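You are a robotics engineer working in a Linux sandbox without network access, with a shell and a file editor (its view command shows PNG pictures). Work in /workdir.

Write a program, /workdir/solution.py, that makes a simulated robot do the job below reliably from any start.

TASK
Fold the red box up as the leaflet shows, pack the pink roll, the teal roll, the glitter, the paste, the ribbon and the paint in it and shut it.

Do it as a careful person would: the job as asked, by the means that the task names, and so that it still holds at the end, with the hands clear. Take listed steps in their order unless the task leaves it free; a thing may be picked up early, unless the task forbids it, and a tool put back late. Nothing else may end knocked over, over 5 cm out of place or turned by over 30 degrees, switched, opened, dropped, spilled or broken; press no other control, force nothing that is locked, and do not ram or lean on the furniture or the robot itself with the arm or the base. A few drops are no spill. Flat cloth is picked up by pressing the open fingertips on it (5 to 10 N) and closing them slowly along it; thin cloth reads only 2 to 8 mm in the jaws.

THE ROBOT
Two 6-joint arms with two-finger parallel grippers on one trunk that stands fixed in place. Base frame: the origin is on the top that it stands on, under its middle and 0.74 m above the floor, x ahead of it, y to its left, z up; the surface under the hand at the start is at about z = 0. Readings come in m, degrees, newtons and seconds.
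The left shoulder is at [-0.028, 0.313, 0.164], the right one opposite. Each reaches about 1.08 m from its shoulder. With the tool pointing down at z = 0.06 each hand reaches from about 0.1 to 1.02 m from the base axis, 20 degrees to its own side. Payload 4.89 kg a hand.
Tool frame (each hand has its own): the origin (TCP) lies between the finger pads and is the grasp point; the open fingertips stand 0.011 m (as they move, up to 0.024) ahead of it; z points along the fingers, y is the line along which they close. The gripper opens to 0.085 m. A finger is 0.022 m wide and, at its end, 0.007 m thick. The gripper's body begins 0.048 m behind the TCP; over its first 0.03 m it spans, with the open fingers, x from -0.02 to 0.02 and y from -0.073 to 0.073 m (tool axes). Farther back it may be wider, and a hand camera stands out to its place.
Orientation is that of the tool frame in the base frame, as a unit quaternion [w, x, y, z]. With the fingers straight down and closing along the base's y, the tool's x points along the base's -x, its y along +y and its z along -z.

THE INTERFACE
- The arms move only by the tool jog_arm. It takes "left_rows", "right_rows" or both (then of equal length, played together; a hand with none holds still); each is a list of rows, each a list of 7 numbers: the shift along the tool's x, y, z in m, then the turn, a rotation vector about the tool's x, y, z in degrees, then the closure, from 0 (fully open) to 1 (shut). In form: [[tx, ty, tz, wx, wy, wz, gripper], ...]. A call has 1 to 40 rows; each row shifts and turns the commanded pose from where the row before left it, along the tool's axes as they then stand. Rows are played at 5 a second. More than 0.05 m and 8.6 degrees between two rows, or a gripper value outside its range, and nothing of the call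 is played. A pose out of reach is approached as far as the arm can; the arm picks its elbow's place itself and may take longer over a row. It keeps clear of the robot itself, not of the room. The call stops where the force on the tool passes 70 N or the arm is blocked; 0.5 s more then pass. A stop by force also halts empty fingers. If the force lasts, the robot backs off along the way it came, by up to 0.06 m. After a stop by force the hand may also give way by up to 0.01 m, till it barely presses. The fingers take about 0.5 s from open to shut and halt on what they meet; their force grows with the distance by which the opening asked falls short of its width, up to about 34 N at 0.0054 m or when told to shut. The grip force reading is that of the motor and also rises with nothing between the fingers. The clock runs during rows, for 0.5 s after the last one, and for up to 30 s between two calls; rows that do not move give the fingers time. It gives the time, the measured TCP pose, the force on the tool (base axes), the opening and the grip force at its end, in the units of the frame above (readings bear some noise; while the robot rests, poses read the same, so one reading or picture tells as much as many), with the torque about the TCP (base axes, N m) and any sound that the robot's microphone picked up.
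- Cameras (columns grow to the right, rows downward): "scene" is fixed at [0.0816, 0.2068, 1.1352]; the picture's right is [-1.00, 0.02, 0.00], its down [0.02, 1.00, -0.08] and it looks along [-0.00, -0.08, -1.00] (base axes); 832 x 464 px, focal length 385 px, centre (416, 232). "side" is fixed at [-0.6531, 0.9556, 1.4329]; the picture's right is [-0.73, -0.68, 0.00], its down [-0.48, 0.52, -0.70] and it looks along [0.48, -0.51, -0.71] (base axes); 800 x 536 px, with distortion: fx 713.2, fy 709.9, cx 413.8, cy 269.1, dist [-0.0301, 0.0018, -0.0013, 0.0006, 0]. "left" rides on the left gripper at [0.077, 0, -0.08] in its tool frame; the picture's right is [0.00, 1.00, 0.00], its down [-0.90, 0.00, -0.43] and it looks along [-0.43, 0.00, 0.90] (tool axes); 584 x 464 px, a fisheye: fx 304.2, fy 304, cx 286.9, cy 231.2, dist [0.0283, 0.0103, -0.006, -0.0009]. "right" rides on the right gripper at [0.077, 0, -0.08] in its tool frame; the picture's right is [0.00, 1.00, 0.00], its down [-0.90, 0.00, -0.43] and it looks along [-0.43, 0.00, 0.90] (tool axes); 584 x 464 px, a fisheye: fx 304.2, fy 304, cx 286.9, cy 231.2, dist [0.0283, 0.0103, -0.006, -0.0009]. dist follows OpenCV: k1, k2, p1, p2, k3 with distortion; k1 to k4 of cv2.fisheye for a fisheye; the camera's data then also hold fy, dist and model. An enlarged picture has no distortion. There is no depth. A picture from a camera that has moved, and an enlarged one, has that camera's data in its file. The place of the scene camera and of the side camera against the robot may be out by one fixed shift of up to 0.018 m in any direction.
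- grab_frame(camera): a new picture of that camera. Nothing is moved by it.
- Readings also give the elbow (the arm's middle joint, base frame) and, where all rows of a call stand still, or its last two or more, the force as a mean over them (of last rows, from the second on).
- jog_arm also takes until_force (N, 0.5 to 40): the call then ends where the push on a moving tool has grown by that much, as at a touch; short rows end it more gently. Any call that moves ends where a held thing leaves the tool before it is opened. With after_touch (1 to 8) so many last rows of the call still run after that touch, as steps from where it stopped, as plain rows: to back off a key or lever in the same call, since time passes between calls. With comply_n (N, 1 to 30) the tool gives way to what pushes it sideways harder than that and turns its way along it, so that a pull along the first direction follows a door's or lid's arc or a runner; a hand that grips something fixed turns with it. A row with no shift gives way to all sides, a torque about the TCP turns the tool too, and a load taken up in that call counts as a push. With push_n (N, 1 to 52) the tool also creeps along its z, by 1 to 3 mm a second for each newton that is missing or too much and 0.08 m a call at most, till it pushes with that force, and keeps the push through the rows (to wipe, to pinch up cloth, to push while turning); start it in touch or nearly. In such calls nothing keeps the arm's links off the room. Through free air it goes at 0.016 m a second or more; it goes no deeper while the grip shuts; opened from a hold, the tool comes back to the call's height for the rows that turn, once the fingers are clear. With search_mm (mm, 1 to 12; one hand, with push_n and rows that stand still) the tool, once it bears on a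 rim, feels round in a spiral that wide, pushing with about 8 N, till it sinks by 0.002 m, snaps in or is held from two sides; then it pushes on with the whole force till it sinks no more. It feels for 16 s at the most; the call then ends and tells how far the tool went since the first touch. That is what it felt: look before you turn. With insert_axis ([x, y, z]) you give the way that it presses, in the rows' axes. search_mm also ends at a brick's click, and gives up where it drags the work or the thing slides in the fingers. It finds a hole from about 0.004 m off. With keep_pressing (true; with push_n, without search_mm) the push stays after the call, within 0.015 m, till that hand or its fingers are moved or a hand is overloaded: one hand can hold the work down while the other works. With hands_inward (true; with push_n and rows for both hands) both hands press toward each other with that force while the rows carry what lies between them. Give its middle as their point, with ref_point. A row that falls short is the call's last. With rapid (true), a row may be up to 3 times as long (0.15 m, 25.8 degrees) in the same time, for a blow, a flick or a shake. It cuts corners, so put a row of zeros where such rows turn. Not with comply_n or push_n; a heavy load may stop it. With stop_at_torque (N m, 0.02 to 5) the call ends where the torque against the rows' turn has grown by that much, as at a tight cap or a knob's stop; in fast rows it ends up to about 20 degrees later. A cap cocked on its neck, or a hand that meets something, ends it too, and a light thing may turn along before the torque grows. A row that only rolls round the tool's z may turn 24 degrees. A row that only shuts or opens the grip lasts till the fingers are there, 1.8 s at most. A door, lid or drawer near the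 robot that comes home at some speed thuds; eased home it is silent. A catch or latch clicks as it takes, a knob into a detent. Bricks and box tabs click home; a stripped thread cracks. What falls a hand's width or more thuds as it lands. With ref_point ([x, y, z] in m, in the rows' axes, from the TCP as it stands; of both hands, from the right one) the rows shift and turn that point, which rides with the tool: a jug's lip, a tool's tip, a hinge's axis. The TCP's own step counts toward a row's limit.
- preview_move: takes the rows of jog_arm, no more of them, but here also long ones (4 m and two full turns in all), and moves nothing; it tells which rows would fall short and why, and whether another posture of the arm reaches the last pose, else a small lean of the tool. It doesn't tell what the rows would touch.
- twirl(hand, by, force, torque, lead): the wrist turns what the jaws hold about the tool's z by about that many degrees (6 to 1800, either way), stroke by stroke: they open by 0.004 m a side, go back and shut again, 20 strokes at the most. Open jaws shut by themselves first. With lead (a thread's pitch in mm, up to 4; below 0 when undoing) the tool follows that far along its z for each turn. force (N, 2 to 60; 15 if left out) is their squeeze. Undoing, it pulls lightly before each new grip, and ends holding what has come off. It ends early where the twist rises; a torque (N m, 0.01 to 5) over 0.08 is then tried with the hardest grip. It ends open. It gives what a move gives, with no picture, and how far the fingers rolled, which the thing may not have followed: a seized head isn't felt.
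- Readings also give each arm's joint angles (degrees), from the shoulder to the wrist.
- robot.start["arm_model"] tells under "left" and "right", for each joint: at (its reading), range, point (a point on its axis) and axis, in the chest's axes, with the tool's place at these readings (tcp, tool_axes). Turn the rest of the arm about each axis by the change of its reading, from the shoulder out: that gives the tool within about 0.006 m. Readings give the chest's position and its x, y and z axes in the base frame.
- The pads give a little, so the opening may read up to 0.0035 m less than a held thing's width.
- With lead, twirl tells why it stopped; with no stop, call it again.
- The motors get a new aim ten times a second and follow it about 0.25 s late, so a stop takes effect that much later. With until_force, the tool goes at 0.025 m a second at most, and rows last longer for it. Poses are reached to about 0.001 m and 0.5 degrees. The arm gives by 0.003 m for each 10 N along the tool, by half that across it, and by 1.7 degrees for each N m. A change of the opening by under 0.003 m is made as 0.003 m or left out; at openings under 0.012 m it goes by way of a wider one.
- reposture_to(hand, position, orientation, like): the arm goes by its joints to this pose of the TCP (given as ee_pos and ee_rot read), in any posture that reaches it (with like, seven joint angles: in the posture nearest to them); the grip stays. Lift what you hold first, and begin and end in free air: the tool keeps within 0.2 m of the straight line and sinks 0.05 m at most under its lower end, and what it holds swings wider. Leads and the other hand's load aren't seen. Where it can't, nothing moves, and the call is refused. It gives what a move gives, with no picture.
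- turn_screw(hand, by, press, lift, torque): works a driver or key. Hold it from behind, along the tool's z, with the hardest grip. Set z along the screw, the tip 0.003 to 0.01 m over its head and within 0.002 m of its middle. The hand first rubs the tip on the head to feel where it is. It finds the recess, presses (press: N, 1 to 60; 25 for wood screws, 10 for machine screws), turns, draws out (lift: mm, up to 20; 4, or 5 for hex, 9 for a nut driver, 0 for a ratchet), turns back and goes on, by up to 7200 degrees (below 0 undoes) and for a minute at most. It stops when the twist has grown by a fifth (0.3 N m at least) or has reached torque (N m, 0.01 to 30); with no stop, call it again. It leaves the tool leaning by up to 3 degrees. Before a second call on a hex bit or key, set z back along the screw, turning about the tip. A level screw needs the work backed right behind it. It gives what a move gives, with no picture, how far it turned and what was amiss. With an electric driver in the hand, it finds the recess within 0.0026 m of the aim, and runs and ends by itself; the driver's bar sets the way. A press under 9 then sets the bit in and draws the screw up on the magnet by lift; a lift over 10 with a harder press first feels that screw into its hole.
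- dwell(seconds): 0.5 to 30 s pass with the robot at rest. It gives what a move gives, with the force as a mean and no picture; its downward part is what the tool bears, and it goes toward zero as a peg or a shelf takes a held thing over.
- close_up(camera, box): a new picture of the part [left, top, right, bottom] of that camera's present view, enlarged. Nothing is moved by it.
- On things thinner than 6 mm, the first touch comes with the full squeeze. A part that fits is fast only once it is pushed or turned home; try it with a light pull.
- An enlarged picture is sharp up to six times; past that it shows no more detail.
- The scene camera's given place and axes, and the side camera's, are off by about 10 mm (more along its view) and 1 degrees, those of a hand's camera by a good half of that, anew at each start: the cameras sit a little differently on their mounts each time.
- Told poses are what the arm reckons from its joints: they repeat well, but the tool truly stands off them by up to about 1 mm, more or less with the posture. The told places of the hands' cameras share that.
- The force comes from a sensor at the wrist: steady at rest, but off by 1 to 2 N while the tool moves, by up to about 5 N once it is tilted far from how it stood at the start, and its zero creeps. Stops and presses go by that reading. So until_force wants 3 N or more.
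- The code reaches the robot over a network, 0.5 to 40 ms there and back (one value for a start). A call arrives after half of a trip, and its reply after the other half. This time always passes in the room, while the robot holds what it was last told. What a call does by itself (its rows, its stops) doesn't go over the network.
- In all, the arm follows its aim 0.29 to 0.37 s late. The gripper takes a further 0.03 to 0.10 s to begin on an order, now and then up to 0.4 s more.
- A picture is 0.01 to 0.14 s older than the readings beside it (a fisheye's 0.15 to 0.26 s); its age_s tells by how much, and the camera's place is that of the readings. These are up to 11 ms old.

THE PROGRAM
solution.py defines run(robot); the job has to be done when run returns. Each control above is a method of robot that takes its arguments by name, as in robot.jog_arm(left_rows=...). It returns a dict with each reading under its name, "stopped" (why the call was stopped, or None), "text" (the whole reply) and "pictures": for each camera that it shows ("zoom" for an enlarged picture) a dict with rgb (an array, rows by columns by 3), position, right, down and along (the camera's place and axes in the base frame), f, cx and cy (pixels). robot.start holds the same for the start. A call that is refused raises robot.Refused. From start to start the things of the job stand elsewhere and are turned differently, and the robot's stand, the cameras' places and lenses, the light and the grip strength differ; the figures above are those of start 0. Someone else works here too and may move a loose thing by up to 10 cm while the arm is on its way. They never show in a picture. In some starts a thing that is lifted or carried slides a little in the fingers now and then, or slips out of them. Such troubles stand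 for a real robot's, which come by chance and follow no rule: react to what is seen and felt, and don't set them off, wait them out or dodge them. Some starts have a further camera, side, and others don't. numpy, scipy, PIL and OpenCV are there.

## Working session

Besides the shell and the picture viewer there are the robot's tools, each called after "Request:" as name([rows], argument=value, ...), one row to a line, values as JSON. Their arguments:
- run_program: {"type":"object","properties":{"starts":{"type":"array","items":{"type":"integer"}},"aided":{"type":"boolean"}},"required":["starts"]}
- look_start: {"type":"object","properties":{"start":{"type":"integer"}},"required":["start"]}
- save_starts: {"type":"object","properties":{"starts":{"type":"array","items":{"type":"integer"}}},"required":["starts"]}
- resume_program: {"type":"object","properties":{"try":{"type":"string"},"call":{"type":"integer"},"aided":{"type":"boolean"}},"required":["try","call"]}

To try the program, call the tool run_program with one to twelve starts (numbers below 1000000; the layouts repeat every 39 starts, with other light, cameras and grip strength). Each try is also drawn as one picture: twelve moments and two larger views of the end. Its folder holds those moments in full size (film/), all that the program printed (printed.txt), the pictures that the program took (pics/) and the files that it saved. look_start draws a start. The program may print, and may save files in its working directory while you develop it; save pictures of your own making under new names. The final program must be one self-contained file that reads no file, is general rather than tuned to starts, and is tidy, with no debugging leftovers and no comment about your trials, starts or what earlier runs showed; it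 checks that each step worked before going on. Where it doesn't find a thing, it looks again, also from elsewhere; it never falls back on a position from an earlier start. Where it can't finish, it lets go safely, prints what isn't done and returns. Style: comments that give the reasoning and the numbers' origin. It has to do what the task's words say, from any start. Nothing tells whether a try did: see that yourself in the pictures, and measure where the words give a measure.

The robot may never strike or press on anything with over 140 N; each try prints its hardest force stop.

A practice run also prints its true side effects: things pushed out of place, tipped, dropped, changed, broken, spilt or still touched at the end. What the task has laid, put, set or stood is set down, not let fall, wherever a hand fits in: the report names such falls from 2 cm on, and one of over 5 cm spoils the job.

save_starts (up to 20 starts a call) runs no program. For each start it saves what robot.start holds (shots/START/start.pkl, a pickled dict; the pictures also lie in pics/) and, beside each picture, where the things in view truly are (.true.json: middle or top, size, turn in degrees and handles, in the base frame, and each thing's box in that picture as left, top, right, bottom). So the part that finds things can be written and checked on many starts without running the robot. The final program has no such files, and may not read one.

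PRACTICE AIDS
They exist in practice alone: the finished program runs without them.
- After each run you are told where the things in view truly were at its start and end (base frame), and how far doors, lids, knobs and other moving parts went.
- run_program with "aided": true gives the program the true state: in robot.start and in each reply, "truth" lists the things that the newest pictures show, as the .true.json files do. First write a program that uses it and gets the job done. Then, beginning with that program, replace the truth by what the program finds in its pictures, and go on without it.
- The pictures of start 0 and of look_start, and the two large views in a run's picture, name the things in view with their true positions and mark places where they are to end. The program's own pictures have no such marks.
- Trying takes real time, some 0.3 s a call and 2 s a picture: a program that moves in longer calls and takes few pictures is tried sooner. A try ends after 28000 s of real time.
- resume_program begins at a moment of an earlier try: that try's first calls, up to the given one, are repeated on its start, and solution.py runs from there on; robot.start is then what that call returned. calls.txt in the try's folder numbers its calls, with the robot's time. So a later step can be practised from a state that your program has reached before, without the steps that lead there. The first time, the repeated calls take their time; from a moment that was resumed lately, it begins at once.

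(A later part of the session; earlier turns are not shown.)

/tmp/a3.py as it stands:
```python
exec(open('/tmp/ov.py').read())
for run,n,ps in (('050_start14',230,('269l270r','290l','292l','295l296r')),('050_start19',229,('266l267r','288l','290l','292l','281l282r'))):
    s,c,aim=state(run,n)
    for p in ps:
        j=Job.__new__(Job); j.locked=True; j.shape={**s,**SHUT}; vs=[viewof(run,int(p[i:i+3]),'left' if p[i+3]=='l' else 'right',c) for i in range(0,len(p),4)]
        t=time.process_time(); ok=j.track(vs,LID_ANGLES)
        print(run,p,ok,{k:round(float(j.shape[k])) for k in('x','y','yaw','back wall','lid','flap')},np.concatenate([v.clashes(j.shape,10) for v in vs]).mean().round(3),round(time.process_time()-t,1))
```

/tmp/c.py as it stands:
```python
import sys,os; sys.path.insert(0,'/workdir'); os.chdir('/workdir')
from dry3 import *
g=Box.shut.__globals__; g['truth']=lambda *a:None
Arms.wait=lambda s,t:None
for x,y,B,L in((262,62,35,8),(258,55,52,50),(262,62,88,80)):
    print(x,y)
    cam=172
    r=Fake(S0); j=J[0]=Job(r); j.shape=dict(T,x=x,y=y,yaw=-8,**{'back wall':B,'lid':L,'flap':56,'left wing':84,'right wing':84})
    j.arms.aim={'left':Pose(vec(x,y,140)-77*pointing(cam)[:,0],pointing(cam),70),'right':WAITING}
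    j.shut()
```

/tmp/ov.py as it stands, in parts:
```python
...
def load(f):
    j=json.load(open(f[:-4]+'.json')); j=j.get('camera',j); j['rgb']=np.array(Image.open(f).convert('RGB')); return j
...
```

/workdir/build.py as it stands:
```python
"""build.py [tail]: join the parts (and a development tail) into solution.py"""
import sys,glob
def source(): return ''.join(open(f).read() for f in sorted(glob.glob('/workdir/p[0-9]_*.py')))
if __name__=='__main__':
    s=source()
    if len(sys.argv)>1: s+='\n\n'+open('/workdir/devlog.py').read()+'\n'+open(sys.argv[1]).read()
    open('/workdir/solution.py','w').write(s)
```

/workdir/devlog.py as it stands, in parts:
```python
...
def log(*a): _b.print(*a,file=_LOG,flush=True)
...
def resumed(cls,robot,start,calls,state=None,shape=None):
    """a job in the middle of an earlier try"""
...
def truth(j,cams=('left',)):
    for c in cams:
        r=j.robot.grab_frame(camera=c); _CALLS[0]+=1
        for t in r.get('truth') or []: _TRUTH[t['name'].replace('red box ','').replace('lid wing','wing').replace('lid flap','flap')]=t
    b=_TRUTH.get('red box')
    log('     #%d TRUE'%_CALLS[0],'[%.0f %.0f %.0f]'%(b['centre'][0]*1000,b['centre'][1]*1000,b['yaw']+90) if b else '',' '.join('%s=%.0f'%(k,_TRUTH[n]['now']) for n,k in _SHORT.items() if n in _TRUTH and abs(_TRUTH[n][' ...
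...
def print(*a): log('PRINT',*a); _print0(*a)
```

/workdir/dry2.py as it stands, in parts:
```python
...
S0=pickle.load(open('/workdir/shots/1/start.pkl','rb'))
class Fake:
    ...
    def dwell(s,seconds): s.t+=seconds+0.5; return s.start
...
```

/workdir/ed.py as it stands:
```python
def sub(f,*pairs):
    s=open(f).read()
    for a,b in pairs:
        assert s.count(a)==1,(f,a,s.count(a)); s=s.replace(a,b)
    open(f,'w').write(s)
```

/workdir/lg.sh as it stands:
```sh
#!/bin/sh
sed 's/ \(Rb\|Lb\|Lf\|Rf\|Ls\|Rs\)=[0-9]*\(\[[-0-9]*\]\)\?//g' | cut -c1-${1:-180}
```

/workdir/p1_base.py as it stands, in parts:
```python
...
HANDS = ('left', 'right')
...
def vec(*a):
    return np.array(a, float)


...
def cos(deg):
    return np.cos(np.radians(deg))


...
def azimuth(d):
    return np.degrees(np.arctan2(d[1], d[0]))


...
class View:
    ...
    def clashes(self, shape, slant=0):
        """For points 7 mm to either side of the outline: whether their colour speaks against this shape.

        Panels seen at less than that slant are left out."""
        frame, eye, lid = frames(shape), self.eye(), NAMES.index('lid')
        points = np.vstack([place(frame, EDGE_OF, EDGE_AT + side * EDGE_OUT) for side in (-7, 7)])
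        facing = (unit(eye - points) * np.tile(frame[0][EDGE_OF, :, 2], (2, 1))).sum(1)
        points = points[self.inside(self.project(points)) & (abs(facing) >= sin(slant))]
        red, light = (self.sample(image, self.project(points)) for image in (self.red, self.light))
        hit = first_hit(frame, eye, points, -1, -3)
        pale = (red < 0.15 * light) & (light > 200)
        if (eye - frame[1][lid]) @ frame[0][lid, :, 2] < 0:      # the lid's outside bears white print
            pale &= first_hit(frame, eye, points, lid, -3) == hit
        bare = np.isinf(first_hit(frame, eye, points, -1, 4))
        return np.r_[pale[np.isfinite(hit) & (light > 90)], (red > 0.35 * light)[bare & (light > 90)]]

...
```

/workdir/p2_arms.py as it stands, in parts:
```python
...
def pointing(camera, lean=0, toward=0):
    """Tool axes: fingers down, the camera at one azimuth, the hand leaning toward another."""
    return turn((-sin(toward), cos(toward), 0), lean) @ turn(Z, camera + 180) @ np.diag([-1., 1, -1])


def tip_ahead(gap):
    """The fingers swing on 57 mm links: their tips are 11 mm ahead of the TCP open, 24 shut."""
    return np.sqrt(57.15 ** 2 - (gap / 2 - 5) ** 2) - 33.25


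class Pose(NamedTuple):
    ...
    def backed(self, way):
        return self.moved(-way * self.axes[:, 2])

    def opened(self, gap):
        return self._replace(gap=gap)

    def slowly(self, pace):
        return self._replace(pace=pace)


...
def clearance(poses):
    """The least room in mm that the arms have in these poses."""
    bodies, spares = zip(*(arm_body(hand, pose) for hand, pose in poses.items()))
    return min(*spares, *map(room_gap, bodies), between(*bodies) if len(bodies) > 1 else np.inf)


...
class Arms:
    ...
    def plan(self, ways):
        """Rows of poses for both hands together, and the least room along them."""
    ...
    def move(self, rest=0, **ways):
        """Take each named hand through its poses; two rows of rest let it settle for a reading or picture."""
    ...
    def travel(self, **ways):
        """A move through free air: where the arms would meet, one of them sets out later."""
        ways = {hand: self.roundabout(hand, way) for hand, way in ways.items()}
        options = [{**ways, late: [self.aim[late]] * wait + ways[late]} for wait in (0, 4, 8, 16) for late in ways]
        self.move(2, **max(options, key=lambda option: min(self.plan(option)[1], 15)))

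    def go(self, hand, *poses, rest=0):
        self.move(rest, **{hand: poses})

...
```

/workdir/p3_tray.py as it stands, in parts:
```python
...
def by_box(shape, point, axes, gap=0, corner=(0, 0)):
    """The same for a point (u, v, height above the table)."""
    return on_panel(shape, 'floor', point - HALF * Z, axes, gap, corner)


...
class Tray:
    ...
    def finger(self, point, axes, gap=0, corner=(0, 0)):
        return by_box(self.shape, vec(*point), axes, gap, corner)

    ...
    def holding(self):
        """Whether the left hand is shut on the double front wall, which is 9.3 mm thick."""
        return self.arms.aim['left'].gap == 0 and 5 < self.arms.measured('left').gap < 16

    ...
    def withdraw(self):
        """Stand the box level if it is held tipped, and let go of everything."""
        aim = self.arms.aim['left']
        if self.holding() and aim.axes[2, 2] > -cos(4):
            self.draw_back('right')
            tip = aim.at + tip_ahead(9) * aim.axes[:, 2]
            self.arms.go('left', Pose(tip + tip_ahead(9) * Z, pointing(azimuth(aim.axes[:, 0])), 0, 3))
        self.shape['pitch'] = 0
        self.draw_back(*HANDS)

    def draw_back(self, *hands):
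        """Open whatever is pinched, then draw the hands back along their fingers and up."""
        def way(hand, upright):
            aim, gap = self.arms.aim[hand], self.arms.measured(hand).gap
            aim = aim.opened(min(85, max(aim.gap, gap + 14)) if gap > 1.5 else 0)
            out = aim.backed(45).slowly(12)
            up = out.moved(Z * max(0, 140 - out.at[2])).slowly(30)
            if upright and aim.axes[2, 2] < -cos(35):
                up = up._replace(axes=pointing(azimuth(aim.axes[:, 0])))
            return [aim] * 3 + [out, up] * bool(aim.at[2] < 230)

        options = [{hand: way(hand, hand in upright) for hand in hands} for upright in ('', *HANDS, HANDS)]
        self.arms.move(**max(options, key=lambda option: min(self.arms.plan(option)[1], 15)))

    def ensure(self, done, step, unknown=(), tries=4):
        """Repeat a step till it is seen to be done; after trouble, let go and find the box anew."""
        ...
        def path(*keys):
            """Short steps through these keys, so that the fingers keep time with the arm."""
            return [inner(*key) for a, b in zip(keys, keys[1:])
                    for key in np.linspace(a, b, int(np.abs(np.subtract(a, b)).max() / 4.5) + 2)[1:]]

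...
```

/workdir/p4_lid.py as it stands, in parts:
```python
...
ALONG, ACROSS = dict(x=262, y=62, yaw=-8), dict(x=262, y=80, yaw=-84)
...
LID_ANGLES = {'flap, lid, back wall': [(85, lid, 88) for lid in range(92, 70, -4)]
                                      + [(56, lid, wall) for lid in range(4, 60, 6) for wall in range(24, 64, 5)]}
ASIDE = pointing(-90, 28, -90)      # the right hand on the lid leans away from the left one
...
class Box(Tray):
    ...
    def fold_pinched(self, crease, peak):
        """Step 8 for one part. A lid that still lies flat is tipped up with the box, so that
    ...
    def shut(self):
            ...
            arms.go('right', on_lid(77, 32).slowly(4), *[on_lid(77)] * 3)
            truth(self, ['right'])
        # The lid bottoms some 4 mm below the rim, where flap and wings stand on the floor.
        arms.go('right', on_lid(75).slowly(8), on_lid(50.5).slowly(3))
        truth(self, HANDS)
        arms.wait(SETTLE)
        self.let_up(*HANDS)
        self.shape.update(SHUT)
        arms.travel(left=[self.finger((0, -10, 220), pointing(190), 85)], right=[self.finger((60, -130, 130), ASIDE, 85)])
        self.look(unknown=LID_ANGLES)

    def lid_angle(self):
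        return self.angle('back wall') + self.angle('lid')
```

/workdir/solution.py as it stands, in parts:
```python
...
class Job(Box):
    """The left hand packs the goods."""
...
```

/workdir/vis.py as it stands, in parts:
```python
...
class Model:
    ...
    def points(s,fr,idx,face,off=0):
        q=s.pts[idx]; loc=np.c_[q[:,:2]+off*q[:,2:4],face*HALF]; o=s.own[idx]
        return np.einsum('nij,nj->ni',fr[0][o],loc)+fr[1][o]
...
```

```bash
cd /workdir && python3 - <<'E'
from ed import sub
sub('p4_lid.py',("left=[self.finger((0, -10, 220), pointing(190), 85)], right=[self.finger((60, -130, 130), ASIDE, 85)]","left=[self.finger((-30, 30, 220), pointing(172), 85)], right=[self.finger((-10, -110, 190), ASIDE)]"))
sub('p1_base.py',('''        pale = (red < 0.15 * light) & (light > 200)
''','''        pale = (red < 0.15 * light) & (light > 200)
        if shape.get('front wall', 0) > 80:      # goods may hide what lies low in the tray
            pale &= points[:, 2] > 22
'''))
E
python3 /tmp/c.py 2>&1 | cut -c1-150 | grep 1037; python3 /tmp/a3.py
cat > t3.py <<'E'
def run(robot):
    import glob
    r=robot.dwell(seconds=0.5)
    j=resumed(Job,robot,START,CALL,STATE,{'back wall':36,'lid':8,'flap':56}); arms=j.arms
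    j.locked=j.calibrated=True
    try:
        j.ensure(lambda: j.lid_angle() > 175, j.shut, LID_ANGLES, 2)
    except Trouble as t:
        log('TROUBLE',t); print('TROUBLE',t); truth(j,HANDS)
START,CALL,STATE=19,227,'050_start19/state_223.pkl'
E
sed -n '222,229p' runs/050_start19/calls.txt; sed -n '214,219p' runs/050_start19/log.txt | ./lg.sh 150;  sed -n '214,220p' runs/050_start14/log.txt | ./lg.sh 150; python3 build.py t3.py
```

```text
shut                   1037 rows  3 guard  36 |  36 l joint  @0 | l 5/inner wall@0 r 15/wall top@0
shut                   1037 rows  3 guard  39 |  39 l joint  @0 | l 5/inner wall@0 r 4/flap@2
shut                   1037 rows  3 guard  36 |  36 l joint  @0 | l -1/flap@0 r 0/lid@1
050_start14 269l270r True {'x': 262, 'y': 63, 'yaw': -8, 'back wall': 37, 'lid': 6, 'flap': 56} 0.033 4.7
050_start14 290l True {'x': 263, 'y': 61, 'yaw': -8, 'back wall': 95, 'lid': 87, 'flap': 85} 0.004 3.4
050_start14 292l True {'x': 262, 'y': 61, 'yaw': -8, 'back wall': 97, 'lid': 85, 'flap': 85} 0.007 3.0
050_start14 295l296r True {'x': 262, 'y': 59, 'yaw': -8, 'back wall': 100, 'lid': 81, 'flap': 84} 0.008 5.1
050_start19 266l267r True {'x': 264, 'y': 60, 'yaw': -8, 'back wall': 36, 'lid': 10, 'flap': 56} 0.035 5.1
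050_start19 288l True {'x': 264, 'y': 61, 'yaw': -9, 'back wall': 34, 'lid': 26, 'flap': 52} 0.0 3.0
050_start19 290l True {'x': 263, 'y': 61, 'yaw': -9, 'back wall': 33, 'lid': 26, 'flap': 53} 0.0 2.8
050_start19 292l True {'x': 263, 'y': 59, 'yaw': -8, 'back wall': 32, 'lid': 27, 'flap': 52} 0.0 2.8
050_start19 281l282r True {'x': 264, 'y': 61, 'yaw': -9, 'back wall': 96, 'lid': 83, 'flap': 85} 0.02 5.2
222 475.0 s grab_frame
223 475.0 s grab_frame
224 479.2 s jog_arm
225 480.8 s jog_arm
226 480.8 s grab_frame
227 489.9 s jog_arm
228 489.9 s grab_frame
229 490.0 s grab_frame
   FIND teal roll 1.00 (259.8 1.7 3.0 0.0) true ['(276.0 119.0 12.0)', '(260.0 2.0 12.0)']
   FIND glitter 1.00 (232.1 94.7 3.0 0.0) true ['(232.0 95.0 13.0)']
   FIND paste 1.00 (224.4 38.2 3.0 0.0) true ['(224.0 39.0 13.0)']
   FIND ribbon 0.97 (310.6 88.6 3.0 0.0) true ['(310.0 89.0 12.0)']
#227 490s shut:975 l(-75.6 48.6 100.6) F(0.2 0.3 -0.4) w0.0 | r(243.7 -54.4 169.0) F(0.8 0.0 -0.3) w0.0  
  #229 LOOK shut:976 ok 250 0.06 263.8 59.9 -8.4 [263 61 -8] F=90[90] T=81[82] I=99[97] B=35[33] Lid=10[11] Fl=65[55] Rw=83[85] Lw=89[85]
   FIND pink roll 0.99 (272.8 118.0 3.0 0.0) true ['(273.0 117.0 12.0)', '(258.0 5.0 12.0)']
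   FIND teal roll 1.00 (257.4 6.6 3.0 0.0) true ['(273.0 117.0 12.0)', '(258.0 5.0 12.0)']
   FIND glitter 1.00 (231.3 97.5 3.0 0.0) true ['(231.0 96.0 13.0)']
   FIND paste 1.00 (224.6 41.0 3.0 0.0) true ['(225.0 39.0 13.0)']
   FIND ribbon 0.93 (310.4 91.8 3.0 0.0) true ['(311.0 91.0 12.0)']
#228 488s shut:975 l(-77.0 48.2 100.4) F(-0.2 0.7 0.2) w0.0 | r(248.1 -50.6 162.6) F(-0.0 0.1 2.3) w0.0  
  #230 LOOK shut:976 ok 149 0.04 261.6 62.6 -7.8 [262 61 -7] F=90[90] T=81[77] I=99[102] B=29[34] Lid=21[9] Fl=40[53] Rw=81[85] Lw=81[85]
```

```bash
cd /workdir && python3 /tmp/c.py 2>&1 | cut -c1-150 | grep 1039; cat > /tmp/w.py <<'E'
import sys,os; sys.path.insert(0,'/workdir'); os.chdir('/workdir')
from dry3 import *
import time
s,c,aim=pickle.load(open('runs/050_start16/state_133.pkl','rb'))
r=Fake(S0); j=J[0]=Job(r); j.shape=s; j.arms.aim={h:Pose(*aim[h]) for h in HANDS}
Arms.measured=lambda s,h: s.aim[h].opened(9.3 if h=='left' and s.aim[h].gap==0 else s.aim[h].gap)
j.withdraw(); t=time.time()
j.arms.travel(left=[Pose(vec(270,20,240),pointing(250),85)],right=[Pose(vec(450,-260,240),pointing(-40))]); print(time.time()-t)
j.shape=dict(T,x=268,y=51,yaw=-9); j.arms.aim={'left':j.finger((-67.5,5,106),pointing(90)),'right':j.finger((35,25,106),pointing(0,22,0))}
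Arms.wait=lambda s,t:None
Arms.measured=lambda s,h: s.aim[h].opened((9.3 if h=='left' else 3) if s.aim[h].gap==0 else s.aim[h].gap)
j.fold_pinched('right wing',150)
E
python3 /tmp/w.py 2>&1 | cut -c1-150; python3 build.py t0.py
```

```text
shut                   1039 rows  7 guard -31 | -31 r wallR  @6 | l 93/inner wall@0 r 62/lid@0
shut                   1039 rows  7 guard -34 | -34 r wallR  @6 | l 93/inner wall@0 r 62/lid@0
shut                   1039 rows  7 guard -31 | -31 r wallR  @6 | l 93/inner wall@0 r 62/lid@0
draw_back              632 rows  8 guard  -3 |  -3 r wallR  @6 | r 35/right wing@0
withdraw               616 rows  4 guard  -3 |  -3 r wallR  @0 | l -1/inner wall@3
draw_back              632 rows  9 guard -35 | -35 r wallR  @6 | l -1/inner wall@0 r 138/right wing@0
<module>               8 rows 21 guard -32 | -38 r shelf  @13 | l 86/inner wall@0 r 188/right wing@0
0.7354309558868408
bring                  987 rows  9 guard  45 |  50 arms     @0 | r 71/right side@3
take                   918 rows  2 guard  51 |  51 r shelf  @0 | l 55/inner wall@0 r 178/right wing@0
take                   921 rows  5 guard  51 |  45 l table  @4 | l -1/wall top@4
steer<carry            950 rows  2 guard  51 |  45 l table  @0 | r 183/right wing@0 c 29card leaf@1
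steer<carry            950 rows  6 guard  38 |  37 l post   @5 | r 115/right wing@5 c 28card leaf@1
fold_pinched           964 rows 21 guard  24 |  24 r wallR  @16 | r 32/right wing@19
fold_pinched           967 rows  6 guard  35 |  26 r wallR  @0 | r -1/right wing@5
steer<fold_pinched     971 rows  6 guard  34 |  42 l table  @0 | 
steer<fold_pinched     972 rows 10 guard  44 |  44 r wallR  @9 | 
steer<fold_pinched     974 rows  5 guard  51 |  45 l table  @0 | 
steer<fold_pinched     975 rows 20 guard  33 |  31 r shelf  @18 | 
steer<fold_pinched     977 rows  9 guard  32 |  31 r shelf  @1 | 
fold_pinched           979 rows  6 guard  51 |  45 l table  @0 | r 6/right wing@3
```

```bash
cd /workdir && python3 - <<'E'
from ed import sub
sub('p3_tray.py',
('''        aim = self.arms.aim['left']
        if self.holding() and aim.axes[2, 2] > -cos(4):
            self.draw_back('right')
            tip = aim.at + tip_ahead(9) * aim.axes[:, 2]
            self.arms.go('left', Pose(tip + tip_ahead(9) * Z, pointing(azimuth(aim.axes[:, 0])), 0, 3))
        self.shape['pitch'] = 0
        self.draw_back(*HANDS)
''','''        aim, self.shape['pitch'] = self.arms.aim['left'], 0
        if not self.holding() or aim.axes[2, 2] < -cos(4):
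            return self.draw_back(*HANDS)
        self.draw_back('right')
        self.arms.go('left', Pose(aim.at + tip_ahead(9) * (aim.axes[:, 2] + Z), pointing(azimuth(aim.axes[:, 0])), 0, 3))
        self.draw_back('left')
'''),
("def way(hand, upright):","def way(hand, back, upright):"),("out = aim.backed(45).slowly(12)","out = aim.backed(back).slowly(12)"),
('''        options = [{hand: way(hand, hand in upright) for hand in hands} for upright in ('', *HANDS, HANDS)]
        self.arms.move(**max(options, key=lambda option: min(self.arms.plan(option)[1], 15)))
''','''        options = [{hand: way(hand, back, hand in upright) for hand in hands} for back in (45, 25, 0) for upright in ('', *HANDS, HANDS)]
        self.arms.move(**max(options, key=lambda option: min(self.arms.plan(option)[1], 0)))
'''))
E
python3 /tmp/w.py 2>&1 | cut -c1-150 | head -5; cat > /tmp/v2.py <<'E'
exec(open('/tmp/ov.py').read())
shape={**ALONG}
L=by_box(shape,vec(-30,30,220),pointing(172),85)
for lean in (0,10,20,28):
  for cam in (-90,-60):
    for u,v,z in ((-10,-110,190),(-10,-110,150),(-10,-80,170),(40,-110,170),(40,-150,150),(80,-150,150)):
        p=by_box(shape,vec(u,v,z),pointing(cam,lean,cam))
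        print(lean,cam,(u,v,z),int(clearance({'right':p})),int(clearance({'right':p,'left':L})),end=' | ')
    print()
E
python3 /tmp/v2.py
```

```text
draw_back              631 rows  7 guard  10 |  10 r wallR  @5 | r 118/right wing@0
withdraw               616 rows  4 guard  10 |  10 r wallR  @0 | l -1/front wall@0
draw_back              631 rows  9 guard  10 |  10 r wallR  @0 | l -1/inner wall@0
<module>               8 rows 23 guard  10 |  10 r wallR  @4 | l 86/inner wall@0 r 131/right wing@0
0.9678864479064941
0 -90 (-10, -110, 190) 7 7 | 0 -90 (-10, -110, 150) 20 20 | 0 -90 (-10, -80, 170) 35 10 | 0 -90 (40, -110, 170) 32 32 | 0 -90 (40, -150, 150) 16 16 | 0 -90 (80, -150, 150) 33 33 | 
0 -60 (-10, -110, 190) 7 7 | 0 -60 (-10, -110, 150) 20 20 | 0 -60 (-10, -80, 170) 35 10 | 0 -60 (40, -110, 170) 32 32 | 0 -60 (40, -150, 150) 16 16 | 0 -60 (80, -150, 150) 33 33 | 
10 -90 (-10, -110, 190) -15 -15 | 10 -90 (-10, -110, 150) -2 -2 | 10 -90 (-10, -80, 170) 9 9 | 10 -90 (40, -110, 170) 13 13 | 10 -90 (40, -150, 150) 3 3 | 10 -90 (80, -150, 150) 22 22 | 
10 -60 (-10, -110, 190) -3 -3 | 10 -60 (-10, -110, 150) 7 7 | 10 -60 (-10, -80, 170) 19 19 | 10 -60 (40, -110, 170) 23 23 | 10 -60 (40, -150, 150) 13 13 | 10 -60 (80, -150, 150) 31 31 | 
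20 -90 (-10, -110, 190) -29 -29 | 20 -90 (-10, -110, 150) -16 -16 | 20 -90 (-10, -80, 170) -7 -7 | 20 -90 (40, -110, 170) 3 3 | 20 -90 (40, -150, 150) 1 1 | 20 -90 (80, -150, 150) 22 22 | 
20 -60 (-10, -110, 190) -5 -5 | 20 -60 (-10, -110, 150) 5 5 | 20 -60 (-10, -80, 170) 12 12 | 20 -60 (40, -110, 170) 23 23 | 20 -60 (40, -150, 150) 20 20 | 20 -60 (80, -150, 150) 37 37 | 
28 -90 (-10, -110, 190) -31 -31 | 28 -90 (-10, -110, 150) -17 -17 | 28 -90 (-10, -80, 170) -13 -13 | 28 -90 (40, -110, 170) 4 4 | 28 -90 (40, -150, 150) 10 10 | 28 -90 (80, -150, 150) 30 30 | 
28 -60 (-10, -110, 190) 0 0 | 28 -60 (-10, -110, 150) 10 10 | 28 -60 (-10, -80, 170) 12 12 | 28 -60 (40, -110, 170) 28 28 | 28 -60 (40, -150, 150) 31 31 | 28 -60 (80, -150, 150) 45 45 | 
```

```bash
cd /workdir && sed -i 's/right=\[self.finger((-10, -110, 190), ASIDE)\]/right=[self.finger((40, -130, 150), pointing(-60, 28, -60))]/' p4_lid.py && python3 /tmp/c.py 2>&1 | cut -c1-150 | grep 1038; python3 build.py t0.py
```

```text
shut                   1038 rows  5 guard  23 |  23 r wallR  @2 | l 93/inner wall@0 r 57/lid@0
shut                   1038 rows  5 guard  20 |  20 r wallR  @2 | l 93/inner wall@0 r 57/lid@0
shut                   1038 rows  5 guard  23 |  23 r wallR  @2 | l 93/inner wall@0 r 57/lid@0
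```

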